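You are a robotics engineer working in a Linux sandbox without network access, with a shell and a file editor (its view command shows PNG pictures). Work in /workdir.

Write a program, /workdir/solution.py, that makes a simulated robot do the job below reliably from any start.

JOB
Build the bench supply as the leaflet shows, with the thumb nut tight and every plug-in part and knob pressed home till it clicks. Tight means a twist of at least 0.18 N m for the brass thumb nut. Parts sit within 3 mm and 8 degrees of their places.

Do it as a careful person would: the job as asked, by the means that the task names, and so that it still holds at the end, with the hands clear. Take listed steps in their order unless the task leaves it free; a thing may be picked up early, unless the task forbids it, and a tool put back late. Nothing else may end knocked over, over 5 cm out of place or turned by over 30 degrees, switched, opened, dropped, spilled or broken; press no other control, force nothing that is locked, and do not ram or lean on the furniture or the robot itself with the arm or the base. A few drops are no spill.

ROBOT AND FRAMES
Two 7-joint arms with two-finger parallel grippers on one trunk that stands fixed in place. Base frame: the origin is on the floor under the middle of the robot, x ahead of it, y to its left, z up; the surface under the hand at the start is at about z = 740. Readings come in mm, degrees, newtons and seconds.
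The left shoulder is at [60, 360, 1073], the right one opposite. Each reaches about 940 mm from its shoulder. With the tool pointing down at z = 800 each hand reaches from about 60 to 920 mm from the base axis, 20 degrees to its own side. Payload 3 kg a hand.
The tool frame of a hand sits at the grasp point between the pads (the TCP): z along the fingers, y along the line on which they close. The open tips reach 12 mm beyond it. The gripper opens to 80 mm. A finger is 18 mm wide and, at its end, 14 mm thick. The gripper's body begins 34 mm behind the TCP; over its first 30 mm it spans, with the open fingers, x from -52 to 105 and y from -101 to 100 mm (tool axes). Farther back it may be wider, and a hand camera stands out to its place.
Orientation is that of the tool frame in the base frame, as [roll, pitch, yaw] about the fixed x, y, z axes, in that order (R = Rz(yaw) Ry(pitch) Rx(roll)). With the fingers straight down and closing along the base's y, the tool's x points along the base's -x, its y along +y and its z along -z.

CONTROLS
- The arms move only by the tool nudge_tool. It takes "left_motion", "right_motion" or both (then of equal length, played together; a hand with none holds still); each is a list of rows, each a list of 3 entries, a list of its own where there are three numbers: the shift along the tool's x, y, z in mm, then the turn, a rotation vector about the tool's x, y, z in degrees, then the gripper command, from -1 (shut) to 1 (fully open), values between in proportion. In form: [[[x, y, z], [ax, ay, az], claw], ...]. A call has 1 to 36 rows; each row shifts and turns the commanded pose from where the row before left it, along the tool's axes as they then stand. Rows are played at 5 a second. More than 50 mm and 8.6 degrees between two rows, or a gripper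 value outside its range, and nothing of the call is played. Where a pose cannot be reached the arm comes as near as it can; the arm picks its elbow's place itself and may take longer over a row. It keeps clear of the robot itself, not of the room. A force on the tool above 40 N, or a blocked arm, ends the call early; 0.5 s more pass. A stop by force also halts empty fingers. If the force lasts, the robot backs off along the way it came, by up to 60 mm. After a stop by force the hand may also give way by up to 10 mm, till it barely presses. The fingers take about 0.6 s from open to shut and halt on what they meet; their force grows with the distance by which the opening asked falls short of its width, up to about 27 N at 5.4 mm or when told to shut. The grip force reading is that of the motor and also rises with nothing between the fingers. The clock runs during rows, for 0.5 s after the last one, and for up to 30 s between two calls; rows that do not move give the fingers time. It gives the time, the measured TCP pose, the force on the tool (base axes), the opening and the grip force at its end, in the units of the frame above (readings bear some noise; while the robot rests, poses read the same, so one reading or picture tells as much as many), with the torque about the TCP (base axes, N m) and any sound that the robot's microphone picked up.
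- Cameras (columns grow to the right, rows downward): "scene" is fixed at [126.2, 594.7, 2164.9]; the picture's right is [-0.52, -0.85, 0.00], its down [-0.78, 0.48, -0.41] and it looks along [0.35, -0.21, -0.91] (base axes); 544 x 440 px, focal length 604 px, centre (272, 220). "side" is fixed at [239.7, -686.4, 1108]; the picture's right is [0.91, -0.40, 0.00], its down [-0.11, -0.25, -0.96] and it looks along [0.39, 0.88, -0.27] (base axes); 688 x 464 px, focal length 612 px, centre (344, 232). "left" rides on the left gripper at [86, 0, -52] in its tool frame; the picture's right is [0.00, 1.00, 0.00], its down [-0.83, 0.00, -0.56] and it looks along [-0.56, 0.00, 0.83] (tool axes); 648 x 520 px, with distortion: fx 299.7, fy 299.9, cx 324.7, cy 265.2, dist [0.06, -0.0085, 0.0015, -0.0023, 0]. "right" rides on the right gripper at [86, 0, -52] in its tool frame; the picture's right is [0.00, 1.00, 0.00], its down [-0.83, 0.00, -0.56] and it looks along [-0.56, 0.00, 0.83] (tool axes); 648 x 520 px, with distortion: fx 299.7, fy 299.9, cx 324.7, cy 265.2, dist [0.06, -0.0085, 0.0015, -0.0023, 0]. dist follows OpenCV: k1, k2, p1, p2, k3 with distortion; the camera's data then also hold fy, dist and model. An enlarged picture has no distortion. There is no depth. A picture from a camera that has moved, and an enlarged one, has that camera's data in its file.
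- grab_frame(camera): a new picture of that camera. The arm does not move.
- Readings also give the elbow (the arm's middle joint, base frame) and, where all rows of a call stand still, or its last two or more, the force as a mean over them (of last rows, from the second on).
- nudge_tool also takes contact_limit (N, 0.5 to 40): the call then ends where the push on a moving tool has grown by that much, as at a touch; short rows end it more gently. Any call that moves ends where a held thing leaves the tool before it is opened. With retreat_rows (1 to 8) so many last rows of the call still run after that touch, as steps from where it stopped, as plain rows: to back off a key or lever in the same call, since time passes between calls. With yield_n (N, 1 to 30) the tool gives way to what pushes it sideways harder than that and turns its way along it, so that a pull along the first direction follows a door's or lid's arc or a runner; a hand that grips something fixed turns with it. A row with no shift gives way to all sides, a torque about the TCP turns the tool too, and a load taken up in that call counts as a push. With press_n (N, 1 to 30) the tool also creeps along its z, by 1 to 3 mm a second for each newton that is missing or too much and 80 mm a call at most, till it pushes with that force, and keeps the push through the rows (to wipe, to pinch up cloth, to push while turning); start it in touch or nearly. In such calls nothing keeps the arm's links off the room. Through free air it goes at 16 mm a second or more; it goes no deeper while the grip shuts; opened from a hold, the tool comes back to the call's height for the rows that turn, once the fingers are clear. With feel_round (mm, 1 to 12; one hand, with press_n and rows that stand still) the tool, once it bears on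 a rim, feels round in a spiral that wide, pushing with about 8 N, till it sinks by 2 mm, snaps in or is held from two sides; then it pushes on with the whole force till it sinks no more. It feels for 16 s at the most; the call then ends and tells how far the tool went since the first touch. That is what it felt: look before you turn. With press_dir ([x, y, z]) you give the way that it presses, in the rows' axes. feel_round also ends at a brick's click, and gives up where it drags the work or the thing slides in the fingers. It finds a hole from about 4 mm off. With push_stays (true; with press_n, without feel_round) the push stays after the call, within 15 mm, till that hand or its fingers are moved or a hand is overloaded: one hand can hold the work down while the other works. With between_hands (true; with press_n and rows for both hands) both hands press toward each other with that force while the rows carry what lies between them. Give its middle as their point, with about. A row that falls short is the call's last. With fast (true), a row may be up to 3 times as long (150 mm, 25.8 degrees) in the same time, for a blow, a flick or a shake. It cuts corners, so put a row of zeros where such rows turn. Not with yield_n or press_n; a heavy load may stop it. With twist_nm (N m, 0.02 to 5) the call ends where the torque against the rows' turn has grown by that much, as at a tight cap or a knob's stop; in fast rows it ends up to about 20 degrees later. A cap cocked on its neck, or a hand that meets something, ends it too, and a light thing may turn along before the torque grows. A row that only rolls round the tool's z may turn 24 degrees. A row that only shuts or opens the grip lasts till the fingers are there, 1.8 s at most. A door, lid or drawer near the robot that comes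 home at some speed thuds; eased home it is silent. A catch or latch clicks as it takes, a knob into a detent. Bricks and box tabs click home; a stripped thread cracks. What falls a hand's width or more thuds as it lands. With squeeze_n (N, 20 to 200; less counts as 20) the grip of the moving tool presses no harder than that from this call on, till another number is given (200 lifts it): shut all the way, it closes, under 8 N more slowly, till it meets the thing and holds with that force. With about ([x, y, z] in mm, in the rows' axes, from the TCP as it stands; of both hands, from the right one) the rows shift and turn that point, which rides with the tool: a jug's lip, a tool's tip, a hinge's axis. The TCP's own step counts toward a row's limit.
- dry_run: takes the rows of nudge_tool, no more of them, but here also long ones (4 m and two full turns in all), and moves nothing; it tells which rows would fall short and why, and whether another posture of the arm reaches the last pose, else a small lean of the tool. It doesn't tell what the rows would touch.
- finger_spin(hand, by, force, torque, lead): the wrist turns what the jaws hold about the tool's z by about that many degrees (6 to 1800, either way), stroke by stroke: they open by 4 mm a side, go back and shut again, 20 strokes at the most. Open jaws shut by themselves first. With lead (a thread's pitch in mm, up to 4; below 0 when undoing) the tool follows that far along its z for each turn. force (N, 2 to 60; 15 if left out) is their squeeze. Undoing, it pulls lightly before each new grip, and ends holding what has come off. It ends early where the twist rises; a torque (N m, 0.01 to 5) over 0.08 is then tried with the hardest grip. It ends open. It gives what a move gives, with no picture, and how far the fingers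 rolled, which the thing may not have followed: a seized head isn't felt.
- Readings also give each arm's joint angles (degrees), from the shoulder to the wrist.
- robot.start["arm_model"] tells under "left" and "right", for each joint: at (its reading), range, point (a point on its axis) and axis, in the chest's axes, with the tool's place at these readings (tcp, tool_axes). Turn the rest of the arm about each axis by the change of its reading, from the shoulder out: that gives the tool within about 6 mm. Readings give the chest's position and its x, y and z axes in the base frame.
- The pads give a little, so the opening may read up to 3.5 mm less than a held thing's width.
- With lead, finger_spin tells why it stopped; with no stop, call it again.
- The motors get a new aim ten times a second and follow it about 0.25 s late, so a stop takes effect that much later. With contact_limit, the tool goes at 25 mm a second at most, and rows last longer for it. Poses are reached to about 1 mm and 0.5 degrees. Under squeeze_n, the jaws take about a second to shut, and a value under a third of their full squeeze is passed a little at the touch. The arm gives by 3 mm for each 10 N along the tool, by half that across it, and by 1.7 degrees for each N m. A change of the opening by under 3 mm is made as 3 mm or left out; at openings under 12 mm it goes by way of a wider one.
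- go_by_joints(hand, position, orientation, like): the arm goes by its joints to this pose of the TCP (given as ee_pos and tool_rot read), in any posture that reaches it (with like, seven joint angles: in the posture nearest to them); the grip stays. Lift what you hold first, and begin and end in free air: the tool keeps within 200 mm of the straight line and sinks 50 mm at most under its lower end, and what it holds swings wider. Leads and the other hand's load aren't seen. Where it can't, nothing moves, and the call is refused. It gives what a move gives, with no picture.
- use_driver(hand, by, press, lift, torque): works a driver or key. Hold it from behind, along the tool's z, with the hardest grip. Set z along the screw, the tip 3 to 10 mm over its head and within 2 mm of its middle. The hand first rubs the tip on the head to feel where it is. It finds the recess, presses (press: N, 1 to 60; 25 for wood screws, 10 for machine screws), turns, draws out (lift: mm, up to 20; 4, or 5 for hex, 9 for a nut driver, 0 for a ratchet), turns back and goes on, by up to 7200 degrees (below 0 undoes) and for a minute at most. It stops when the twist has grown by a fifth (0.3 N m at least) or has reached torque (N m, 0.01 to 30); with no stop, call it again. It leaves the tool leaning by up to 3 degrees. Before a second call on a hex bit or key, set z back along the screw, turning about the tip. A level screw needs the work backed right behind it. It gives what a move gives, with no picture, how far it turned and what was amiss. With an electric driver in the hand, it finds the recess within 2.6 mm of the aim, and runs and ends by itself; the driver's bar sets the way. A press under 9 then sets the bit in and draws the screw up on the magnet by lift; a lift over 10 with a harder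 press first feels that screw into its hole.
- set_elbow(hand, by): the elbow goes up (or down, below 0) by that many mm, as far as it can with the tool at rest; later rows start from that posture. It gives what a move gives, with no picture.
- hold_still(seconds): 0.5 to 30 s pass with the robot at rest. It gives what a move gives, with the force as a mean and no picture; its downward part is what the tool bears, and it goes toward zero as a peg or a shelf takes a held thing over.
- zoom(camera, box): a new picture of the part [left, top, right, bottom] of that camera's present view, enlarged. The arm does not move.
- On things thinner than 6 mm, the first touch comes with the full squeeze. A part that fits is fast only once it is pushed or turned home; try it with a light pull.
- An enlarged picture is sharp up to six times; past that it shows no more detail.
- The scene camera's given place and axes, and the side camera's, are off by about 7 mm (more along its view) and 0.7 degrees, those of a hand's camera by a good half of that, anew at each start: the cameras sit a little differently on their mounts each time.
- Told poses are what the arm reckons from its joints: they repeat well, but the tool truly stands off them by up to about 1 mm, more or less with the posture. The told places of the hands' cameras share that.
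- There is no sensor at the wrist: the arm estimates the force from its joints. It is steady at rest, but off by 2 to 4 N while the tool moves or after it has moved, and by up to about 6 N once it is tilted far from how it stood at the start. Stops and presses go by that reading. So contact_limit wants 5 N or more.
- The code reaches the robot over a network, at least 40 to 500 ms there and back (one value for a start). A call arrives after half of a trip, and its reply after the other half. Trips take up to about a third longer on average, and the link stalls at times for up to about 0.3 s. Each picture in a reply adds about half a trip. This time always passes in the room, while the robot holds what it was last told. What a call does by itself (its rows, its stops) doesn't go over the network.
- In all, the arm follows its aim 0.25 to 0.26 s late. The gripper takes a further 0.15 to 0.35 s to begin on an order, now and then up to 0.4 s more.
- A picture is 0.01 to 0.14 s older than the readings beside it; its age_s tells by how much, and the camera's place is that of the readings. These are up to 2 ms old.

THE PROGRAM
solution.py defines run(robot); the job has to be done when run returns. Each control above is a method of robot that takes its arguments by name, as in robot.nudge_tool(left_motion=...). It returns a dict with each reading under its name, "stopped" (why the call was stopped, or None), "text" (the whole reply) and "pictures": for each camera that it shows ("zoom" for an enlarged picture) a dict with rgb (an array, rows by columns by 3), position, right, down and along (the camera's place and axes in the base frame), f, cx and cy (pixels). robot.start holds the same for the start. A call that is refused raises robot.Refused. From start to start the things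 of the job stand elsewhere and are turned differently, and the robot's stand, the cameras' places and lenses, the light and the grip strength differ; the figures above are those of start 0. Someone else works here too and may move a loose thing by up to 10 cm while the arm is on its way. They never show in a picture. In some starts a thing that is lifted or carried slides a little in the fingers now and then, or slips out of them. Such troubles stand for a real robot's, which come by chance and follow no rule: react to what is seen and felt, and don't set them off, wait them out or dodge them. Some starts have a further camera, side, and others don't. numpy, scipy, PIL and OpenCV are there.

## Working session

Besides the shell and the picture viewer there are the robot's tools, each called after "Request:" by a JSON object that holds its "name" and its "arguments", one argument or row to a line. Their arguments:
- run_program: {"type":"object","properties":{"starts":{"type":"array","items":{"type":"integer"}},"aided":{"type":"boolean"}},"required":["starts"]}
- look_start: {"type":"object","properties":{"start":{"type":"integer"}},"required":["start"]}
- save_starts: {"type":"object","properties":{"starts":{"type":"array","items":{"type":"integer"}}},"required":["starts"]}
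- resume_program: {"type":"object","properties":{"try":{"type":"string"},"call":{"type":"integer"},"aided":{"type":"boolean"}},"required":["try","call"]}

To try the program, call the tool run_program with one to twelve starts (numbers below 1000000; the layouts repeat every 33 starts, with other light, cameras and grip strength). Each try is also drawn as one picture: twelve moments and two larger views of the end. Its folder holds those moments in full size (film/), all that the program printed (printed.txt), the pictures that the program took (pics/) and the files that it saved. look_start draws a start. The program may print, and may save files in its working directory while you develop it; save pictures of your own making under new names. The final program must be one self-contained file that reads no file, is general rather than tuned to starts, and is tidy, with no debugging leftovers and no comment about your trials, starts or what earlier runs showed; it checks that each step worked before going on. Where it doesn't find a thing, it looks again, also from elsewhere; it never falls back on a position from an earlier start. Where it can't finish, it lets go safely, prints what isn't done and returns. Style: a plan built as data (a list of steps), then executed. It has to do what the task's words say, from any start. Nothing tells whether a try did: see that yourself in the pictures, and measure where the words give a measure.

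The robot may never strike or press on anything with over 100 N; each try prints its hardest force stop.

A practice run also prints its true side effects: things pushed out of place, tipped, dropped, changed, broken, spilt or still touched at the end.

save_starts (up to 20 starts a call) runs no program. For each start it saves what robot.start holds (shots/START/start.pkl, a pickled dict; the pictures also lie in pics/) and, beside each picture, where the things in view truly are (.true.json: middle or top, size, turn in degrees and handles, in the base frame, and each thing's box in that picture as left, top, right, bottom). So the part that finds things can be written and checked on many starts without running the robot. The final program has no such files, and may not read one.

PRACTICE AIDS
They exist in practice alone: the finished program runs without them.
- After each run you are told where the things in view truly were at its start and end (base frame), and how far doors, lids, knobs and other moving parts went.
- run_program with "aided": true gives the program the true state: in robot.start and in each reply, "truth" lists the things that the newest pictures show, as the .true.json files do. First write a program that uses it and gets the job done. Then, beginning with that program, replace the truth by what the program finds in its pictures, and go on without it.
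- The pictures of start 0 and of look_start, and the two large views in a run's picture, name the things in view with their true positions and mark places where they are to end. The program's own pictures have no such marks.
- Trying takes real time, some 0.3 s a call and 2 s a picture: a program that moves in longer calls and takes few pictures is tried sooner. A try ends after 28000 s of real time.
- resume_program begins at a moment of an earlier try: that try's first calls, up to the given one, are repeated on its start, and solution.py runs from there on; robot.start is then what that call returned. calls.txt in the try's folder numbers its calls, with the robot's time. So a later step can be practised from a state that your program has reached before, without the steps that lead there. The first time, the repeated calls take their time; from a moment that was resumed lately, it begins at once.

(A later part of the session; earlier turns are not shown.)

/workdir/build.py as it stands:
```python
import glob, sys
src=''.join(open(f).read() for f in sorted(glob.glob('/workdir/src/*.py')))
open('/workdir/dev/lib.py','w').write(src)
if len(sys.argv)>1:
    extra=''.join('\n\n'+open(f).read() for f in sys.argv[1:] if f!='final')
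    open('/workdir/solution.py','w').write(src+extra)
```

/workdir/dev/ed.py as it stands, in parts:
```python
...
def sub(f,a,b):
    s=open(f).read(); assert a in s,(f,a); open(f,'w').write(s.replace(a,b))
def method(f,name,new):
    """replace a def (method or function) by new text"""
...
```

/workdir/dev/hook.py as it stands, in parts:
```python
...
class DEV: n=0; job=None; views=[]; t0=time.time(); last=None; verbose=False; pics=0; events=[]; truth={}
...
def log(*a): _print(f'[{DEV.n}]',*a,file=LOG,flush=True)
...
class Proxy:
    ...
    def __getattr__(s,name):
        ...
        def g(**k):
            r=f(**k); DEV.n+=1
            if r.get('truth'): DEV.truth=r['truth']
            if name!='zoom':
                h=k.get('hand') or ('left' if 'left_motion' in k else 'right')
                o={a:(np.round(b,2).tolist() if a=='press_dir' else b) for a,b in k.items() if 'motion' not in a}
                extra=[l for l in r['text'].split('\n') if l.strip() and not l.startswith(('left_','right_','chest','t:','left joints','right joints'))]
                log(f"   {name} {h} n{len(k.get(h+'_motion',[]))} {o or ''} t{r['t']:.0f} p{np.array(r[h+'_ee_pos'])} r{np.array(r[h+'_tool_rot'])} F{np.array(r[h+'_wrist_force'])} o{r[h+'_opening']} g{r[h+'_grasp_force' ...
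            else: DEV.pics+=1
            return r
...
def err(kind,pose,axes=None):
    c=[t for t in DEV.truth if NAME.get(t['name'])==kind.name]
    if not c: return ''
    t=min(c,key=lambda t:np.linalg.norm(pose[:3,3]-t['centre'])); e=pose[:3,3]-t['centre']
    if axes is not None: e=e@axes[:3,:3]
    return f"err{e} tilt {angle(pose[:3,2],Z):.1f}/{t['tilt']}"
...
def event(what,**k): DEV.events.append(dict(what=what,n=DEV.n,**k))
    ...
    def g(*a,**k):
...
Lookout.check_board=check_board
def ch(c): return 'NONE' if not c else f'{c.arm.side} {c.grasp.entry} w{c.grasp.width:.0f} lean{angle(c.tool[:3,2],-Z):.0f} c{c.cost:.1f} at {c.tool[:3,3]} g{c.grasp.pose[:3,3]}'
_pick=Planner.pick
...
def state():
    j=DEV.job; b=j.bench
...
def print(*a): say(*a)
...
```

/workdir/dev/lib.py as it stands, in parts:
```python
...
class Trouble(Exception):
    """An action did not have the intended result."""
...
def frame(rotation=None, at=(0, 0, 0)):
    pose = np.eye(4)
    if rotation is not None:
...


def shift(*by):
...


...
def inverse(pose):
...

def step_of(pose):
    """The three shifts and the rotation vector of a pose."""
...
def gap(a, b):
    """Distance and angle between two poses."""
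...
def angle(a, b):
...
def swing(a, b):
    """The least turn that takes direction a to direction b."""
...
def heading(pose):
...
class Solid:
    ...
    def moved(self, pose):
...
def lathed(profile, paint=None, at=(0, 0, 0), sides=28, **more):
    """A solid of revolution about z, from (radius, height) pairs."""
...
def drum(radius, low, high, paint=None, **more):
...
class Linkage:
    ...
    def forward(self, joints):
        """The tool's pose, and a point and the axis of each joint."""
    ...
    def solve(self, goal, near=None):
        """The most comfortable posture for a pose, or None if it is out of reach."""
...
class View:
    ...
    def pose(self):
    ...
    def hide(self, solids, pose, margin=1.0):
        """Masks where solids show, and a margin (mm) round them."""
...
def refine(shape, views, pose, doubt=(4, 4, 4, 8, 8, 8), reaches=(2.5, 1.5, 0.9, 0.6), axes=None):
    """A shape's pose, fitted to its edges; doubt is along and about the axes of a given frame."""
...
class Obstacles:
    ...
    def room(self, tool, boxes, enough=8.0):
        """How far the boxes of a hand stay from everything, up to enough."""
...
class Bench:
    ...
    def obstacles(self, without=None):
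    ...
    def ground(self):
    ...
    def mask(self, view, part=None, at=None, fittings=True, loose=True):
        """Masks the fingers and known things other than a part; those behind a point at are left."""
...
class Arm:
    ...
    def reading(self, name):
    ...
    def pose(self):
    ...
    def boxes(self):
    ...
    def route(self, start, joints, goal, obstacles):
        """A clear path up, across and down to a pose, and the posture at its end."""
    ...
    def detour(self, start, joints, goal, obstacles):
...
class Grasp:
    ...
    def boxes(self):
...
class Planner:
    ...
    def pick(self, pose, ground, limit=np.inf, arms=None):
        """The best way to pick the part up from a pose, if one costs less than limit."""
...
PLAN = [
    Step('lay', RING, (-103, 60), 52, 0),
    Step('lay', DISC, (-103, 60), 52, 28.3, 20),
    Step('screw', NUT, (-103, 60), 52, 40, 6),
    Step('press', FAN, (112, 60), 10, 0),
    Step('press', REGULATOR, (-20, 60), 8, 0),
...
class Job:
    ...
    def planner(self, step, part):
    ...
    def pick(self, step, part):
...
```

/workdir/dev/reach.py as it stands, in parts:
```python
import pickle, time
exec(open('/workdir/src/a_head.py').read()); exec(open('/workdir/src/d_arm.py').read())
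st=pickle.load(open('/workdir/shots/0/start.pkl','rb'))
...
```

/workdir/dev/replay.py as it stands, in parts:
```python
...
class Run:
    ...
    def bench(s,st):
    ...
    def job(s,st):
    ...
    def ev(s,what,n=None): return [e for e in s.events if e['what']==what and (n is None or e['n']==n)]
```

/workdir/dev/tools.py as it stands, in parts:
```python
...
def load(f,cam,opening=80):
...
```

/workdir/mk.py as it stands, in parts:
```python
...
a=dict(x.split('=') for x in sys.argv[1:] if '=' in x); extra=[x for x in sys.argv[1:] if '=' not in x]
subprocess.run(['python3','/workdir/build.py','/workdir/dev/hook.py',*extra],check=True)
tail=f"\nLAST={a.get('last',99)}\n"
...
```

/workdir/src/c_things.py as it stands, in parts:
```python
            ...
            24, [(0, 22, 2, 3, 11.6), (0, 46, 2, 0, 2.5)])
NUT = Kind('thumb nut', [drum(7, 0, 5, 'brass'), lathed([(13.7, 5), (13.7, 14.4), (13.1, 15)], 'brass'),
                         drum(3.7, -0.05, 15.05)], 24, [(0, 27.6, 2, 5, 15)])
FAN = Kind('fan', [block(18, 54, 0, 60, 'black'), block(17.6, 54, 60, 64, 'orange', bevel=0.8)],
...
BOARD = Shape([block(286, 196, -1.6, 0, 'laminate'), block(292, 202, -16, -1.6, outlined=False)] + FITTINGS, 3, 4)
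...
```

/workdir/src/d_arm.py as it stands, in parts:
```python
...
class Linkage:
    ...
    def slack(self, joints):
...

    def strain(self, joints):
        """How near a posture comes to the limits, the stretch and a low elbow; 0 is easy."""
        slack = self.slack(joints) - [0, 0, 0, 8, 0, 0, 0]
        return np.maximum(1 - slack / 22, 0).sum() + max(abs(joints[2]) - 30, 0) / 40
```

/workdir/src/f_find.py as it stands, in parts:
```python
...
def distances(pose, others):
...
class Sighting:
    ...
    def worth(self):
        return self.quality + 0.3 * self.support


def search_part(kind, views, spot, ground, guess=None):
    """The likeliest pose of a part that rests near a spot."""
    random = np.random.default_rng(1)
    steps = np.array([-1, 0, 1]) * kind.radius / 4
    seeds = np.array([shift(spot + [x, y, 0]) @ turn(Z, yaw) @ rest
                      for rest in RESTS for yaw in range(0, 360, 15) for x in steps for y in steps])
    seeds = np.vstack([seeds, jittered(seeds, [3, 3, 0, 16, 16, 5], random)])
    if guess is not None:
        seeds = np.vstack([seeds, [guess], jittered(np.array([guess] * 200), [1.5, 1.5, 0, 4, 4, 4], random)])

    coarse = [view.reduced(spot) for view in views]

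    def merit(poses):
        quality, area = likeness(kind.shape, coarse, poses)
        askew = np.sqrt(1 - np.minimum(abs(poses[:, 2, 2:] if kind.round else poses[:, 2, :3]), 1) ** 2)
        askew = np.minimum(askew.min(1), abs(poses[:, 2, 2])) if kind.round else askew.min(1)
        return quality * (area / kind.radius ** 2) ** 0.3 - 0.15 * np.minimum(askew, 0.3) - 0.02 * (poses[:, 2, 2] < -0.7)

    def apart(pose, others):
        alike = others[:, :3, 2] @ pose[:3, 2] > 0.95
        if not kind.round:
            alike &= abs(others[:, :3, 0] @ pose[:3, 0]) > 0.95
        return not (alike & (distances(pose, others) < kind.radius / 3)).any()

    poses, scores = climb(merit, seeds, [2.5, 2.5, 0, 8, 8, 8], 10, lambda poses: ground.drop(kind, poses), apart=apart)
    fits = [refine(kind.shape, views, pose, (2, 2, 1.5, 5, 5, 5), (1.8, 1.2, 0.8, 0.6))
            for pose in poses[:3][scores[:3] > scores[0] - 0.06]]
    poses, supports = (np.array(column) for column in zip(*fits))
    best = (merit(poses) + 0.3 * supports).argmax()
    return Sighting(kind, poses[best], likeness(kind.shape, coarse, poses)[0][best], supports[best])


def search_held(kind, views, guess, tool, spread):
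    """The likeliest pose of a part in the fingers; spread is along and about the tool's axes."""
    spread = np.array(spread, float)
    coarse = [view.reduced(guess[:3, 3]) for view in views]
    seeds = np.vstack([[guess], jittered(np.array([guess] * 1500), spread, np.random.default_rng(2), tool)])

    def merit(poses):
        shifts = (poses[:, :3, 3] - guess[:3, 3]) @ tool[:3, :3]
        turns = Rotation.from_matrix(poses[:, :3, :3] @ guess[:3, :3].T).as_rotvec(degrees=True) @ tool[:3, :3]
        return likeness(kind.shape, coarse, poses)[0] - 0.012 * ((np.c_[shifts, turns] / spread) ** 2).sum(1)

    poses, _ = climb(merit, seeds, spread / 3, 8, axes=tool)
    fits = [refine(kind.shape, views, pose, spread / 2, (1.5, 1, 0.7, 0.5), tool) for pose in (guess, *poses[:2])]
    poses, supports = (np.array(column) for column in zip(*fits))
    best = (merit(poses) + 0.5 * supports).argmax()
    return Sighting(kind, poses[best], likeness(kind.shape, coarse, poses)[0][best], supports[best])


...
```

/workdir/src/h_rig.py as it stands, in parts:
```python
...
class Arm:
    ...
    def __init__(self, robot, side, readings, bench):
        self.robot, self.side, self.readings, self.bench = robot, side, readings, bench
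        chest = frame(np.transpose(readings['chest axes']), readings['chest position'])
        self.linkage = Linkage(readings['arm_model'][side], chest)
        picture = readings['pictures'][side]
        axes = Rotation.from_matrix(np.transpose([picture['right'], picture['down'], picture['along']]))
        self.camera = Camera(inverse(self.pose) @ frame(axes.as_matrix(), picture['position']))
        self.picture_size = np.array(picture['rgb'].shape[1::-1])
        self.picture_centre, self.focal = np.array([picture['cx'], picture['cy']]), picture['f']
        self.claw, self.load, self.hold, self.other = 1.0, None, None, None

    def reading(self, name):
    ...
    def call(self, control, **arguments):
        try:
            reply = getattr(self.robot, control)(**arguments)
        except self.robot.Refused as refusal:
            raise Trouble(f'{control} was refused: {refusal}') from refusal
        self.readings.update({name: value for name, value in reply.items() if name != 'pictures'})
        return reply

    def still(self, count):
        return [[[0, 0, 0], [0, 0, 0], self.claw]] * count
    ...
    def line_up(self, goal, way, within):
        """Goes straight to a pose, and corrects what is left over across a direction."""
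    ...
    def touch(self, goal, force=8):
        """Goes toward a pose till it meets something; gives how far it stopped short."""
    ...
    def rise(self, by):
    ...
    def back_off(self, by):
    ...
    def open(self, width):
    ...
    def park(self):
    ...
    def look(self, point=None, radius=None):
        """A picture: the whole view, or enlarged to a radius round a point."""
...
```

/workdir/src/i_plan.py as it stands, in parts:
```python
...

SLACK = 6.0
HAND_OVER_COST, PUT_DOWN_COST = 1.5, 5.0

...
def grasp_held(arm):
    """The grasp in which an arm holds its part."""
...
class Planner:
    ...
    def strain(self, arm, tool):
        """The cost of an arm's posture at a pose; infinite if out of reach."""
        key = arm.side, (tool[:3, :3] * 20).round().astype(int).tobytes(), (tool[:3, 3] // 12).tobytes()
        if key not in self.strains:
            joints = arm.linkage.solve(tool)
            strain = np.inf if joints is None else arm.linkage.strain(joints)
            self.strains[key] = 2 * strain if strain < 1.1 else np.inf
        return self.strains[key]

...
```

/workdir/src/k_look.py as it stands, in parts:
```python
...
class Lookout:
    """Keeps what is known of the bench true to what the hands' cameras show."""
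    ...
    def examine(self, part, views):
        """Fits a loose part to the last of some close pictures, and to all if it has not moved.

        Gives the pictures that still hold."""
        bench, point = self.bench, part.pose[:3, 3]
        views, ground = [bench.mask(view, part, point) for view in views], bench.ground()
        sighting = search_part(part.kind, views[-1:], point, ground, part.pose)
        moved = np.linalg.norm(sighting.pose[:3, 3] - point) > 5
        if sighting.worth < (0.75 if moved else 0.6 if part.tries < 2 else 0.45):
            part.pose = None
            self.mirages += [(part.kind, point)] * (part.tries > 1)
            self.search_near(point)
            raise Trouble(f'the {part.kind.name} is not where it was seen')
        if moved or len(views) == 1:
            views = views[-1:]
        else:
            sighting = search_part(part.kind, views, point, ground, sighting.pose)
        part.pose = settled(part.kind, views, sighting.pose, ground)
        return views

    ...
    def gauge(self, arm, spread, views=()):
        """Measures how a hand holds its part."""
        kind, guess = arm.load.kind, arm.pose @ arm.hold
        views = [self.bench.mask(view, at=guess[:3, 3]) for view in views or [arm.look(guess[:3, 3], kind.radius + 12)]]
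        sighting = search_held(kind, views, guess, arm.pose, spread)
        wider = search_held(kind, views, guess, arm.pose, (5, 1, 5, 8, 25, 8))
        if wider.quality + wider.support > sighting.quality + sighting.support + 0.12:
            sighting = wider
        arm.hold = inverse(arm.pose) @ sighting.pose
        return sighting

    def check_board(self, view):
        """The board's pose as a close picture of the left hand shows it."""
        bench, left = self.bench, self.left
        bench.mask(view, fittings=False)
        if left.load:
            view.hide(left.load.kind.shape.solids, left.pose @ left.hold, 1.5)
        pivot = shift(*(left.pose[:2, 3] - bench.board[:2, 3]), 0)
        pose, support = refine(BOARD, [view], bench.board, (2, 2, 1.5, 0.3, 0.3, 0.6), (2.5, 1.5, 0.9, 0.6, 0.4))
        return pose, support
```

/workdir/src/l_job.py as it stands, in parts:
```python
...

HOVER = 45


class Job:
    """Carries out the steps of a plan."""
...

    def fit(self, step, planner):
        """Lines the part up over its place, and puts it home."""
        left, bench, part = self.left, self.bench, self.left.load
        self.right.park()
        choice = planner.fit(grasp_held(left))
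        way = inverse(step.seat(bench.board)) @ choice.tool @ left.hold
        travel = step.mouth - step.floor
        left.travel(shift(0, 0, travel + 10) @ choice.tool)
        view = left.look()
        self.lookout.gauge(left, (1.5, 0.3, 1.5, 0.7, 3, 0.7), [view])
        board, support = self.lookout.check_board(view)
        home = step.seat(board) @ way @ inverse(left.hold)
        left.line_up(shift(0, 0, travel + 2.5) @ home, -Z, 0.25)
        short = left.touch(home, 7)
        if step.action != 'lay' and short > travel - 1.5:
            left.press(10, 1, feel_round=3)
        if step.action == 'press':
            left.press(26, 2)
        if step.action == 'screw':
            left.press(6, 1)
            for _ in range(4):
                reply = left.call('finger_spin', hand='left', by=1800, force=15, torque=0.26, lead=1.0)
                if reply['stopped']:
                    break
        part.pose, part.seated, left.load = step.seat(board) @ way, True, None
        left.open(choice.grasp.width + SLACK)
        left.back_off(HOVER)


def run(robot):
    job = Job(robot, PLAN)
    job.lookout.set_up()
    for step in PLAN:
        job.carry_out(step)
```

```bash
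cd /workdir/runs/011_start0; cat > /workdir/dev/lg.sh <<'E'
#!/bin/bash
# lg.sh RUN FROM TO : log without plain moves
awk -v a=${2:-0} -v b=${3:-99999} '{n=substr($1,2)+0} n>=a && n<=b' /workdir/runs/$1*/log.txt | grep -vE "^\[[0-9]+\] +nudge_tool (left|right) n[0-9]+  t.* g[-0-9.]+ *$" | sed -e 's/; the commanded pose now lies on the row.s line, as far along as the tool got//' -e 's/the force on the tool changed by as much as was asked/CONTACT/g' -e 's/nudge_tool //' -e 's/  */ /g' | cut -c1-${W:-400}
E
chmod +x /workdir/dev/lg.sh; W=620 /workdir/dev/lg.sh 011 57 235
```

```text
[58] part ring transformer 0.76/0.97 at [761.5 639.7 766.8] moved [ 1.6 107.6] err[-0.5 0.7 0.8] tilt 0.3/0
[58] settled [761.5 639.7 766.8] err[-0.5 0.7 0.8] tilt 0.3/0
[58] plan pick left top w56 lean15 c1.5 at [762.4 641.3 776.8] g[-0. 1.9 9.9] 1.1s
[59] ring transformer: no clear way for the left hand
[59] == recover ring transformer real 114s
[61] == pick ring transformer real 115s
[61] plan pick left top w56 lean15 c1.5 at [762.4 641.3 776.8] g[-0. 1.9 9.9] 2.7s
[63] part ring transformer 0.75/0.98 at [761.8 639.6 766.7] moved [0.3 0.8] err[-0.2 0.6 0.7] tilt 0.2/0
[63] settled [761.8 639.6 766.7] err[-0.2 0.6 0.7] tilt 0.2/0
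[63] plan pick left top w56 lean15 c1.5 at [762.2 641.5 776.6] g[-0. 1.9 9.9] 0.6s
[65] part ring transformer 0.68/0.97 at [761.8 640. 766.9] moved [ 0.4 179.7] err[-0.2 1. 0.9] tilt 179.4/0
[65] part ring transformer 0.76/0.97 at [761.7 639.7 766.7] moved [ 0.4 179.9] err[-0.3 0.7 0.7] tilt 0.5/0
[65] settled [761.7 639.7 766.7] err[-0.3 0.7 0.7] tilt 0.5/0
[65] plan pick left top w56 lean15 c1.2 at [762.3 641.6 776.6] g[-0. 1.9 9.9] 0.6s
[68] left n6 {'contact_limit': 8} t166 p[762.8 642.2 776.7] r[180. 15.3 75.1] F[ 0.8 1.6 -0.7] o61.6 g0.0 
[71] held ring transformer 0.67/0.91 moved [ 0.5 0.1 -0.1 0. 0.7 0. ] err[ 0.8 0.4 -1.4] tilt 0.2/0 0.1s
[71] held ring transformer 0.68/0.94 moved [0.1 0.2 0.8 1.1 1.7 4.3] err[ 0.4 0.5 -0.5] tilt 1.2/0 0.1s
[71] == fit ring transformer real 134s
[73] held ring transformer 0.48/0.96 moved [-0.2 0. 0.1 -0.1 -0.1 0.1] err[ 0.4 0.1 -0.9] tilt 0.5/0 0.1s
[73] held ring transformer 0.47/0.95 moved [ 0.1 -0.1 -0.1 -0. 0.1 0. ] err[ 0.7 -0. -1.1] tilt 0.2/0 0.1s
[73] board [616.3 244.2 768.2] yaw -89.9 0.89
[80] left n13 {'contact_limit': 7} t185 p[673.9 346.8 792.8] r[-179.7 15.2 -172.5] F[-0.7 3.1 -1.7] o54.0 g27.1 
[82] == pick clamp disc real 151s
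[82] plan pick left top w22 lean18 c1.7 at [506.7 663.7 762.4] g[-0. 0. 10.1] 1.1s
[84] part clamp disc 0.69/0.90 at [506.5 661.2 753. ] moved [ 0.6 14.6] err[-0.5 0.2 -0. ] tilt 17.9/18
[84] settled [506.5 661.2 753. ] err[-0.5 0.2 -0. ] tilt 17.9/18
[84] plan pick left top w22 lean18 c1.7 at [506.5 664.3 762.6] g[-0. 0. 10.1] 0.3s
[87] part clamp disc 0.71/0.92 at [507. 661.4 752.9] moved [0.6 2.9] err[ 0. 0.4 -0.1] tilt 17.9/18
[87] part clamp disc 0.74/0.92 at [506.9 661.1 753.6] moved [0.8 0.7] err[-0.1 0.1 0.6] tilt 18.3/18
[87] settled [506.9 661.1 753.6] err[-0.1 0.1 0.6] tilt 18.3/18
[87] plan pick left top w22 lean18 c1.4 at [506.9 664.3 763.2] g[-0. 0. 10.1] 0.1s
[91] left n7 {'contact_limit': 8} t210 p[506.8 663.6 763.2] r[-179.9 -18.3 -90.1] F[2. 1.8 0.9] o28.1 g0.0 
[94] held clamp disc 0.67/0.95 moved [-0.5 0.1 0.5 0. -0.6 -0. ] err[-0.1 0.2 -0.2] tilt 17.7/18 0.1s
[94] held clamp disc 0.68/0.94 moved [-1.1 0.1 0.8 -0.3 -1.2 1.1] err[-0.7 0.3 0.2] tilt 17.1/18 0.1s
[94] == fit clamp disc real 167s
[96] held clamp disc 0.44/0.92 moved [-0.4 -0.1 0.1 -0.1 1.3 -0. ] err[-0.9 -0.1 -0.2] tilt 1.4/1 0.1s
[96] held clamp disc 0.41/0.95 moved [-0.2 -0. -0. -1.6 0.6 -1.4] err[-0.7 -0.1 -0.4] tilt 1.5/1 0.1s
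[96] board [616.2 244.3 768.3] yaw -89.9 0.90
[98] left n7 {'contact_limit': 7} t221 p[674. 347.5 812.9] r[-180. 0.6 -176.4] F[1.2 0.5 1.2] o20.5 g26.8 
[100] == pick thumb nut real 176s
[100] plan pick left top w28 lean3 c1.0 at [673.3 688.5 755.5] g[-0. 0. 9.8] 0.3s
[102] part thumb nut 0.67/0.70 at [672.8 688.3 748.2] moved [ 2.5 153.7] err[-0.2 0.3 1.2] tilt 1.9/0
[102] settled [672.8 688. 747.7] err[-0.2 -0. 0.7] tilt 0.0/0
[102] plan pick left top w28 lean0 c0.7 at [672.8 688. 757.5] g[-0. 0. 9.8] 0.4s
[105] part thumb nut 0.68/0.77 at [672.5 689. 748.2] moved [ 1.2 83.1] err[-0.5 1. 1.2] tilt 1.2/0
[105] part thumb nut 0.72/0.72 at [673. 687.9 747.1] moved [1.6 1.7] err[-0. -0.1 0.1] tilt 1.6/0
[105] settled [672.8 688.1 747.5] err[-0.2 0.1 0.5] tilt 0.1/0
[105] plan pick left top w28 lean0 c0.7 at [672.8 688.1 757.3] g[-0. 0. 9.8] 0.1s
[108] left n6 {'contact_limit': 8} t236 p[673.4 687.2 757.2] r[179.9 -0.1 120. ] F[ 0.9 1.2 -0.9] o33.5 g0.1 
[111] held thumb nut 0.54/0.68 moved [-0.1 -0. -0.6 -0. 0.6 0. ] err[ 0.1 0.5 -0.6] tilt 0.4/0 0.1s
[111] held thumb nut 0.54/0.75 moved [ 0.4 0.1 -0.9 -1.2 0.8 -3.2] err[ 0.6 0.7 -0.9] tilt 1.3/0 0.1s
[111] == fit thumb nut real 187s
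[113] held thumb nut 0.58/0.89 moved [-0.4 -0.1 0.3 -0.1 0.1 0.2] err[-0.7 -0.3 0.2] tilt 0.2/0 0.1s
[113] held thumb nut 0.58/0.88 moved [ 0.1 -0.2 -0.1 0.3 0.2 4.8] err[-0.2 -0.4 -0.1] tilt 0.5/0 0.1s
[113] board [616.1 244.3 768. ] yaw -89.9 0.85
[115] left n4 {'contact_limit': 7} t246 p[676.9 347.4 831. ] r[-179.8 0.8 178.8] F[ 0.7 1.9 -0.5] o27.4 g27.2 stopped in row 4 (left hand): CONTACT stopped in row 4 (left hand): CONTACT; the commanded pose now lies on the row's line, as far along as the tool got
[116] left n5 {'press_n': 6, 'press_dir': [0.01, 0.0, 1.0]} t248 p[676.9 347.4 831. ] r[-179.8 0.8 178.8] F[-2.2 2.3 5.9] o27.4 g26.5 
[117] finger_spin left n0 {'hand': 'left', 'by': 1800, 'force': 15, 'torque': 0.26, 'lead': 1.0} t313 p[675.9 347.3 828.3] r[-179.6 -0.6 -41.8] F[ 1.9 1.4 -0.2] o42.5 g0.1 fingers rolled: 1120.0 | strokes: 7
[118] finger_spin left n0 {'hand': 'left', 'by': 1800, 'force': 15, 'torque': 0.26, 'lead': 1.0} t374 p[675.1 347.7 826.7] r[-180. -0.9 -42.3] F[ 1.6 0.9 -0.3] o43.2 g0.0 fingers rolled: 900.0 | strokes: 6
[119] finger_spin left n0 {'hand': 'left', 'by': 1800, 'force': 15, 'torque': 0.26, 'lead': 1.0} t423 p[675.8 347.1 828. ] r[-179.7 1.5 127.4] F[0.6 1. 0.2] o42.8 g0.1 the twist at the wrist rose to the torque asked for fingers rolled: 422.0 | strokes: 5 | stopped: the twist at the wrist rose to the torque asked for
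[121] == pick fan real 483s
[121] plan pick right side w54 lean1 c2.2 at [669.9 -49.1 768.8] g[-7.3 0. -0. ] 1.4s
[124] part fan 0.69/1.00 at [671. -48.7 760.7] moved [1.4 0.6] err[-0. 0.3 -0.3] tilt 89.1/90
[124] settled [670.9 -48.7 760.9] err[-0.1 0.3 -0.1] tilt 89.6/90
[124] plan pick right side w54 lean0 c2.3 at [670.9 -48.7 768.2] g[-7.3 0. -0. ] 1.3s
[127] part fan 0.62/1.00 at [670.9 -48.8 760.9] moved [0. 0.4] err[-0.1 0.2 -0.1] tilt 90.0/90
[127] part fan 0.71/0.99 at [670.9 -48.8 760.9] moved [0. 0.1] err[-0.1 0.2 -0.1] tilt 89.8/90
[127] settled [670.9 -48.7 760.9] err[-0.1 0.3 -0.1] tilt 89.9/90
[127] plan pick right side w54 lean0 c2.0 at [670.9 -48.7 768.2] g[-7.3 0. -0. ] 0.0s
[131] right n7 {'contact_limit': 8} t449 p[671.2 -49.2 768.5] r[-179.6 0.3 112.5] F[ 0.5 -0.5 0.2] o60.1 g0.1 
[134] held fan 0.57/0.91 moved [-0.4 -0. -0.3 0.2 0.2 -0.1] err[-0.7 -0.5 -0.2] tilt 90.1/90 0.1s
[134] held fan 0.58/0.99 moved [-0.6 -0.5 0.7 0.5 1.7 1. ] err[-1. -1. 0.8] tilt 91.5/90 0.1s
[134] == hand_over fan real 502s
[137] held fan 0.48/0.99 moved [-0. -0. -0.1 -0.3 -0.2 0.1] err[-0.6 0. -0. ] tilt 44.7/45 0.1s
[137] held fan 0.48/0.99 moved [-0. -0. -0.1 -0.4 -0.2 0.1] err[-0.6 0. -0. ] tilt 44.7/45 0.1s
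[140] held fan 0.53/0.98 moved [-0.6 -0.3 0.7 -0. 0.1 -0.2] err[-0.7 -0.1 0.1] tilt 44.6/45 0.1s
[142] left n6 {'contact_limit': 8} t472 p[406.7 56.4 879.8] r[-179.1 44.6 70.9] F[ 2.1 2.3 -1.3] o59.8 g0.1 
[147] held fan 0.47/1.00 moved [ 0.2 0.2 -0.5 -0. -0.1 0. ] err[-0.5 -0.1 -0.2] tilt 44.7/45 0.1s
[147] held fan 0.46/1.00 moved [ 0.2 0.2 -0.5 -0. -0.1 -0. ] err[-0.5 -0.1 -0.2] tilt 44.7/45 0.1s
[147] == fit fan real 529s
[149] held fan 0.51/1.00 moved [-0.1 -0.1 0.2 0. -0.1 -0.2] err[-0.9 -0.1 -0.7] tilt 0.2/0 0.1s
[149] held fan 0.51/1.00 moved [-0.1 -0.1 0.1 0. -0.2 -0.2] err[-0.9 -0.1 -0.8] tilt 0.2/0 0.1s
[149] board [615.5 243.5 768.2] yaw -89.9 0.84
[156] left n4 {'contact_limit': 7} t494 p[675.6 131.1 828.4] r[-179.7 0. 89.8] F[ 1.2 1.3 -0.3] o53.3 g27.3 
[157] left n10 {'press_n': 26, 'press_dir': [-0.0, 0.01, 1.0]} t497 p[675.9 131.2 827.3] r[-179.7 0. 89.8] F[-11. 5.2 26. ] o53.3 g27.0 heard: snap
[159] == pick regulator real 552s
[159] plan pick right side w40 lean2 c1.8 at [455.9 -50.8 759.1] g[ -0. 6.3 -16. ] 1.2s
[163] part regulator 0.58/0.95 at [442.3 -41.9 750.8] moved [1.8 1.7] err[ 0.3 0.1 -0.2] tilt 90.3/90
[163] settled [442.4 -41.9 750.9] err[ 0.4 0.1 -0.1] tilt 90.2/90
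[163] plan pick right side w40 lean0 c1.8 at [456.2 -49.9 757.3] g[ -0. 6.3 -16. ] 0.0s
[166] part regulator 0.41/0.93 at [442.3 -42.2 751.3] moved [0.5 0.2] err[ 0.3 -0.2 0.3] tilt 90.3/90
[166] part regulator 0.52/0.91 at [442.1 -42. 750.6] moved [0.8 0.4] err[ 0.1 -0. -0.4] tilt 90.3/90
[166] settled [442.1 -42. 750.6] err[ 0.1 -0. -0.4] tilt 90.2/90
[166] plan pick right side w40 lean0 c1.5 at [455.9 -50.1 757. ] g[ -0. 6.3 -16. ] 0.0s
[169] right n6 {'contact_limit': 8} t527 p[455.7 -49.8 757.2] r[179.8 -0.3 -30.6] F[ 0.7 1.2 -0.3] o46.4 g0.1 
[172] held regulator 0.32/0.96 moved [-0.2 -0.3 -0.9 0.3 0.1 -0. ] err[0.1 0.2 0.2] tilt 90.3/90 0.1s
[172] held regulator 0.32/0.96 moved [-0.2 -0.3 -0.9 0.5 0. -0. ] err[0.1 0.2 0.2] tilt 90.3/90 0.1s
[172] == hand_over regulator real 571s
[174] held regulator 0.11/0.97 moved [ 0.3 0. -0.1 0. -0. 0.1] err[-0. -0.4 -0.9] tilt 45.3/45 0.1s
[174] held regulator 0.47/0.66 moved [ -1.9 -1.3 -12.2 6.5 30.1 7.3] err[ -2.2 -1.6 -12.9] tilt 75.4/45 0.1s
[177] held regulator 0.41/0.98 moved [-0.5 0.4 -0.4 0. -0.5 -0. ] err[ 0.6 -0.2 -0.2] tilt 44.7/45 0.1s
[179] left n6 {'contact_limit': 8} t550 p[403.8 50.2 870.5] r[ 179.6 -44.7 -109.9] F[ 0.5 0.6 -1.1] o46.4 g0.1 
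[184] held regulator 0.56/0.98 moved [-0.3 0.1 -0.3 0.1 -0.5 -0.1] err[ 0.4 -0. -0. ] tilt 44.3/45 0.1s
[184] held regulator 0.56/0.98 moved [-0.3 0.1 -0.3 0.1 -0.5 -0.1] err[ 0.4 -0. -0. ] tilt 44.2/45 0.1s
[184] == fit regulator real 598s
[186] held regulator -0.03/0.98 moved [ 0. -0.1 -0.1 0. 0.6 0.1] err[-0.8 0. -0.2] tilt 0.6/1 0.1s
[186] held regulator -0.04/0.97 moved [ 0. -0.1 -0.1 0.1 0.6 0. ] err[-0.8 0. -0.2] tilt 0.6/1 0.1s
[186] board [615.9 244.1 768.5] yaw -89.9 0.84
[189] left n4 {'contact_limit': 7} t569 p[675.9 264.1 804.9] r[ 179.3 0. -179.5] F[ 1.8 1.1 -0.8] o39.2 g26.7 stopped in row 4 (left hand): CONTACT stopped in row 4 (left hand): CONTACT; the commanded pose now lies on the row's line, as far along as the tool got
[190] left n10 {'press_n': 26, 'press_dir': [0.0, -0.01, 1.0]} t572 p[676.2 264.1 802.9] r[ 179.6 0.3 -179.7] F[-12.1 3.2 26.2] o39.6 g27.3 heard: snap
[192] == pick regulator real 619s
[192] plan pick left side w40 lean14 c9.6 at [746.8 297.1 770.7] g[-0. 6.2 1. ] 2.8s
[194] part regulator 0.42/0.94 at [746.1 296.5 763.3] moved [1.3 3.6] err[0.1 0.5 0.3] tilt 90.1/90
[194] settled [746.1 296.6 763.3] err[0.1 0.6 0.3] tilt 90.1/90
[194] plan pick left side w40 lean15 c9.5 at [747.1 296.5 769.5] g[-0. 6.2 1. ] 2.1s
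[197] part regulator 0.39/0.98 at [746.3 296.1 763. ] moved [0.6 0.3] err[0.3 0.1 0. ] tilt 90.4/90
[197] part regulator 0.45/0.90 at [745.9 296.3 764.1] moved [1.2 0.3] err[-0.1 0.3 1.1] tilt 90.1/90
[197] settled [745.9 296.3 764. ] err[-0.1 0.3 1. ] tilt 90.1/90
[197] plan pick left side w40 lean15 c9.1 at [746.9 296.2 770.2] g[-0. 6.2 1. ] 2.1s
[202] left n6 {'contact_limit': 8} t596 p[746.7 296.9 770.1] r[-180. -15.2 174.6] F[ 0.3 1.6 -0.6] o46.4 g0.2 
[205] held regulator 0.34/0.97 moved [-0.4 0.2 0.4 0.1 0.3 0.2] err[-0.3 0.4 -0.2] tilt 90.4/90 0.1s
[205] held regulator 0.34/0.97 moved [-0.4 0.2 0.4 0.3 0.3 0.3] err[-0.3 0.3 -0.2] tilt 90.4/90 0.1s
[205] == put_down regulator real 641s
[205] put_down left side w40 lean15 c2.3 at [385.1 55. 758.7] g[-0. 6.8 0.1] 4.7s
[207] left n7 {'contact_limit': 6} t611 p[385.7 54.8 758.6] r[ 179.8 -14.7 -179.4] F[ 1.6 2.2 -0.6] o40.0 g27.2 
[209] == pick regulator real 658s
[209] plan pick right side w40 lean0 c2.0 at [372.6 54.8 758.1] g[ -0. 6.3 -13. ] 2.5s
[212] part regulator 0.52/0.90 at [385.6 54.6 751.2] moved [0.7 0.3] err[-0.4 -0.4 0.2] tilt 89.8/90
[212] settled [385.6 54.6 751.2] err[-0.4 -0.4 0.2] tilt 89.9/90
[212] plan pick right side w40 lean0 c2.3 at [372.6 54.5 757.4] g[ -0. 6.3 -13. ] 0.3s
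[215] part regulator 0.37/0.73 at [376.6 56.5 766. ] moved [ 17.5 108.8] err[-9.4 1.5 15. ] tilt 82.2/90
[220] find 1/2 2s: regulator 0.96 [385. 55. 752.] t91
[220] regulator: the regulator is not where it was seen
[220] == recover regulator real 682s
[222] == pick regulator real 684s
[222] plan pick right side w40 lean1 c2.0 at [372.5 54.7 758.9] g[ -0. 6.3 -13. ] 2.5s
[225] part regulator 0.55/0.91 at [385.4 54.5 751.2] moved [1.2 0.7] err[-0.6 -0.5 0.2] tilt 90.0/90
[225] settled [385.4 54.5 751.2] err[-0.6 -0.5 0.2] tilt 89.9/90
[225] plan pick right side w40 lean0 c2.3 at [372.4 54.4 757.5] g[ -0. 6.3 -13. ] 0.2s
[227] part regulator 0.37/0.51 at [377.5 56.3 764.8] moved [ 15.8 108.3] err[-8.5 1.3 13.8] tilt 82.4/90
[232] find 1/2 2s: regulator 0.96 [386. 54. 752.] t91
[232] regulator: the regulator is not where it was seen
[232] == recover regulator real 707s
[234] == pick regulator real 708s
[234] plan pick right side w40 lean1 c2.0 at [372.7 54.4 758.4] g[ -0. 6.3 -13. ] 2.5s
```

```bash
cd /workdir; rm -f pics/a.png; d=runs/011_start0; python3 dev/mont.py 3 648 1 $d/o0111_held*.jpg $d/o0113_board0.jpg $d/o0105_part*.jpg $d/o0186_held*.jpg $d/o0215_part*.jpg $d/o0140_held*
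```

```text
(no output)
```

View /workdir/pics/a.png

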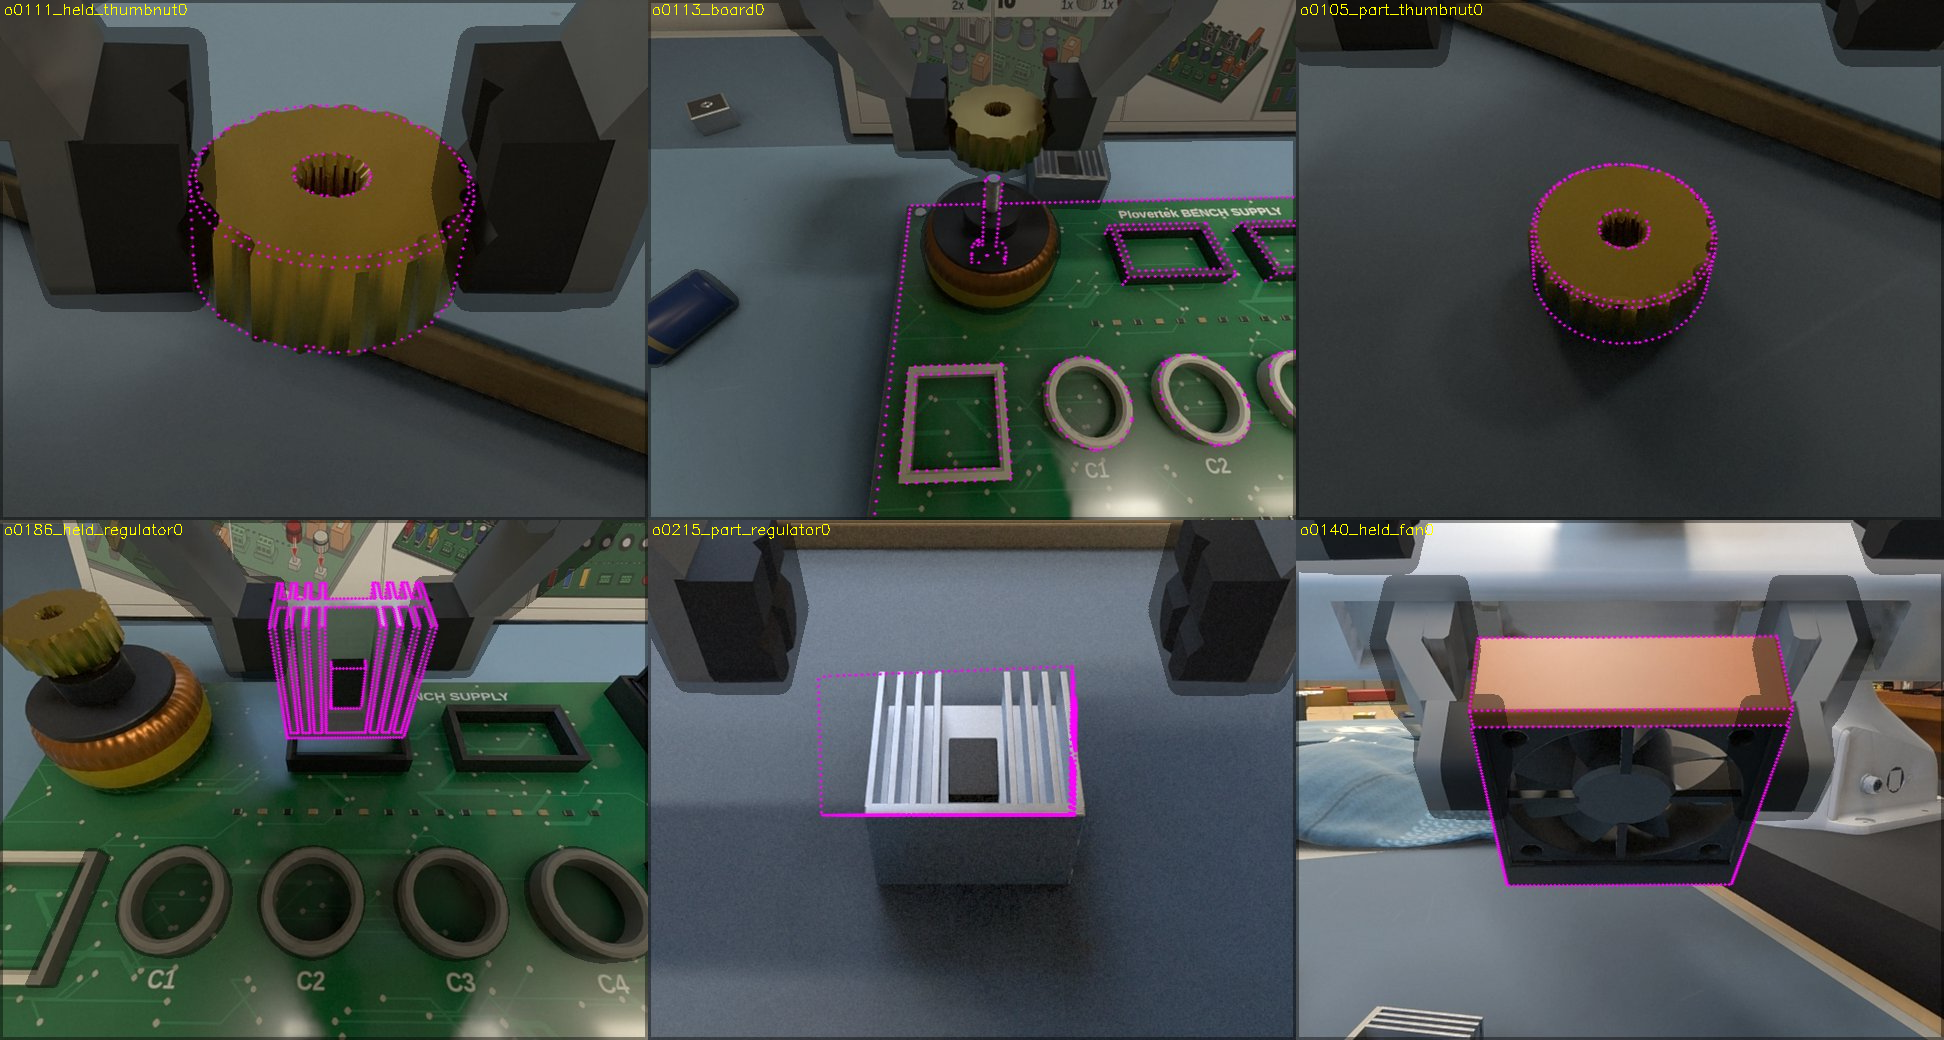

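```bash
cd /workdir; python3 build.py; cd dev; cat > t.py <<'E'
from replay import *
R=Run('011'); e=R.ev('part',58)[0]; j=R.job(e['state']); L=j.left; part=j.bench.parts[0]; part.pose=e['pose']
P=j.planner(PLAN[0],part); c=P.pick(part.pose,j.bench.ground()); goal=c.tool@shift(0,0,-45); O=j.bench.obstacles()
L.readings['left_opening']=71.6
q=L.reading('joint angles'); print(q, L.linkage.solve(goal), L.pose[:3,3], goal[:3,3], heading(L.pose), heading(goal), O.room(L.pose,L.boxes(),50), O.room(goal,L.boxes(),50))
print(L.route(L.pose,q,goal,O) is not None)
final=L.linkage.solve(goal); n=20
for k in range(n+1):
    p=L.linkage.forward(q+(final-q)*k/n)[0]; p[:3,3]=L.pose[:3,3]+(goal[:3,3]-L.pose[:3,3])*k/n; p[2,3]=L.pose[2,3]; print(round(heading(p)),round(angle(p[:3,2],-Z)),round(O.room(p,L.boxes(),50)),L.linkage.solve(p,q+(final-q)*k/n))
try: L.detour(L.pose,q,goal,O); print('detour ok')
except Trouble as t: print(t)
E
python3 t.py
```

```text
[-28.1  54.8   6.9  65.3   4.   61.5  79.2] None [768.1 643.8 862.1] [768.04 651.33 820.27] -74.8 59.946886957565326 50.0 23.726809
FalseTraceback (most recent call last):
  File "/workdir/dev/t.py", line 9, in <module>
    p=L.linkage.forward(q+(final-q)*k/n)[0]; p[:3,3]=L.pose[:3,3]+(goal[:3,3]-L.pose[:3,3])*k/n; p[2,3]=L.pose[2,3]; print(round(heading(p)),round(angle(p[:3,2],-Z)),round(O.room(p,L.boxes(),50)),L.linkage.solve(p,q+(final-q)*k/n))
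                           ~~~~~^~
TypeError: unsupported operand type(s) for -: 'NoneType' and 'float'
```

```bash
cd /workdir; python3 - <<'E'
import sys; sys.path.insert(0,'/workdir/dev')
from ed import *
method('src/d_arm.py','strain','''
    def strain(self, joints):
        """How near a posture comes to the limits, the stretch and a low elbow; 0 is easy."""
        cramp = np.maximum(1 - self.slack(joints) / 22, 0).sum()
        return cramp + max(68 - joints[3], 0) / 28 + max(abs(joints[2]) - 30, 0) / 40
''')
sub('src/i_plan.py','SLACK = 6.0\n','SLACK, HOVER = 6.0, 45.0\n')
sub('src/l_job.py','HOVER = 45\n\n\n','')
sub('src/i_plan.py','''        """The cost of an arm's posture at a pose; infinite if out of reach."""''','''        """The cost of an arm's postures at a pose and on the way in; infinite if out of reach."""''')
sub('src/i_plan.py','''            strain = np.inf if joints is None else arm.linkage.strain(joints)
''','''            before = None if joints is None else arm.linkage.solve(tool @ shift(0, 0, -HOVER), joints)
            strain = np.inf if before is None else max(map(arm.linkage.strain, (joints, before)))
''')
sub('src/c_things.py',"""[drum(7, 0, 5, 'brass'), lathed([(13.7, 5), (13.7, 14.4), (13.1, 15)], 'brass'),
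                         drum(3.7, -0.05, 15.05)], 24, [(0, 27.6, 2, 5, 15)])""","""[drum(8, 0, 5, 'brass'), drum(13.6, 5, 15, 'brass'), drum(3.7, -0.05, 15.05)],
           24, [(0, 27.6, 2, 5, 15)])""")
sub('src/f_find.py','''        return self.quality + 0.3 * self.support
''','''        """How sure it is from afar, where colour tells most."""
        return self.quality + 0.3 * self.support

    @property
    def firmness(self):
        """How sure it is from close by, where edges tell most."""
        return self.support + 0.5 * self.quality
''')
sub('src/f_find.py','''    poses, supports = (np.array(column) for column in zip(*fits))
    best = (merit(poses) + 0.3 * supports).argmax()
''','''    if guess is not None:
        fits.append(refine(kind.shape, views, guess, (3, 3, 2, 5, 5, 5), (3, 1.8, 1.2, 0.8, 0.6)))
    poses, supports = (np.array(column) for column in zip(*fits))
    scores = merit(poses) + 0.3 * supports
    best = (scores if guess is None else scores + supports - np.minimum(distances(guess, poses), 10) / 70).argmax()
''')
sub('src/f_find.py','best = (merit(poses) + 0.5 * supports).argmax()','best = (merit(poses) + 1.5 * supports).argmax()')
sub('src/k_look.py','if sighting.worth < (0.75 if moved else 0.6 if part.tries < 2 else 0.45):','if sighting.firmness < (1.15 if moved else 0.92 if part.tries < 2 else 0.75):')
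sub('src/k_look.py','''        if wider.quality + wider.support > sighting.quality + sighting.support + 0.12:''','''        if wider.firmness > sighting.firmness + 0.08 and wider.support > sighting.support:''')
method('src/k_look.py','check_board','''
    def check_board(self, view):
        """Fits the board to a close picture of the left hand; looks for it anew if it has moved."""
        bench, left = self.bench, self.left
        bench.mask(view, fittings=False)
        if left.load:
            view.hide(left.load.kind.shape.solids, left.pose @ left.hold, 1.5)
        pose, support = refine(BOARD, [view], bench.board, (2, 2, 1.5, 0.3, 0.3, 0.6), (2.5, 1.5, 0.9, 0.6, 0.4))
        return pose, support

    def is_home(self, part, seat):
        """Whether a picture of the left hand shows a part at its seat; else its place is forgotten."""
        view = self.bench.mask(self.left.look(seat[:3, 3], part.kind.radius + 20), part, seat[:3, 3])
        pose, support = refine(part.kind.shape, [view], seat, (1, 1, 2, 2, 2, 2), (2.5, 1.5, 1, 0.7))
        return support, pose
''')
sub('src/h_rig.py','''        self.claw, self.load, self.hold, self.other = 1.0, None, None, None
''','''        self.claw, self.load, self.hold, self.other, self.clicked = 1.0, None, None, None, False
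''')
sub('src/h_rig.py','''        return reply

    def still''','''        self.clicked |= any(sound in reply['text'] for sound in ('snap', 'click'))
        return reply

    def still''')
method('src/l_job.py','fit','''
    def fit(self, step, planner):
        """Lines the part up over its place, and puts it home."""
        left, bench, part = self.left, self.bench, self.left.load
        self.right.park()
        choice = planner.fit(grasp_held(left))
        way = inverse(step.seat(bench.board)) @ choice.tool @ left.hold
        travel = step.mouth - step.floor
        left.travel(shift(0, 0, travel + 12) @ choice.tool)
        view = left.look()
        self.lookout.gauge(left, (1.5, 0.3, 1.5, 0.7, 3, 0.7), [view])
        board, support = self.lookout.check_board(view)
        seat = step.seat(board) @ way
        home = seat @ inverse(left.hold)
        left.line_up(shift(0, 0, travel + 2.5) @ home, -Z, 0.25)
        left.clicked = False
        if left.touch(home, 7) > travel - 2:
            left.press(12, 1, feel_round=3)
            if gap(left.pose, home)[0] > travel - 2:
                left.rise(15)
                raise Trouble('it does not enter')
        getattr(self, step.action)(home)
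        part.pose, part.seated, left.load = seat, True, None
        left.open(choice.grasp.width + SLACK)
        left.back_off(HOVER)
        self.lookout.is_home(part, seat)

    def lay(self, home):
        if gap(self.left.pose, home)[0] > 1.5:
            self.left.press(8, 1)

    def press(self, home):
        for force in (22, 30):
            if not self.left.clicked:
                self.left.press(force, 2)
        if not self.left.clicked:
            print('NO CLICK')

    def screw(self, home):
        left = self.left
        left.press(6, 1)
        start, turned = left.pose[2, 3], 0
        for _ in range(6):
            reply = left.call('finger_spin', hand='left', by=1800, force=15, torque=0.28, lead=1.0)
            turned += reply['fingers rolled']
            if reply['stopped']:
                break
            height = max(start - turned / 360, home[2, 3])
            left.line_up(frame((swing(left.pose[:3, 2], -Z) @ left.pose)[:3, :3], [*home[:2, 3], height]), -Z, 0.5)
''')
sub('dev/hook.py',"def ch(c)","""_ih=Lookout.is_home
def is_home(self,part,seat):
    r=_ih(self,part,seat); log('home',part.kind.name,f'{r[0]:.2f}',step_of(inverse(seat)@r[1]),err(part.kind,seat)); event('home',kind=part.kind.name,views=[DEV.n],seat=seat,state=state()); return r
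Lookout.is_home=is_home
def ch(c)""")
sub('dev/hook.py',"if l.strip() and not l.startswith((","if l.strip() and not l.startswith(('stopped',")
E
python3 mk.py resume=011:331 2>&1 | tail -1; python3 - <<'E'
import pickle; d=pickle.load(open('/workdir/runs/011_start0/dev.pkl','rb')); print(sorted(d['states']))
E
python3 mk.py; rm -f log.txt
```

```text
KeyError: 331
[56, 59, 61, 71, 82, 94, 100, 111, 121, 134, 147, 159, 172, 184, 192, 205, 209, 220, 222, 232, 234, 244, 246, 256, 258, 268, 270, 280, 282, 292, 294, 306, 319]
```

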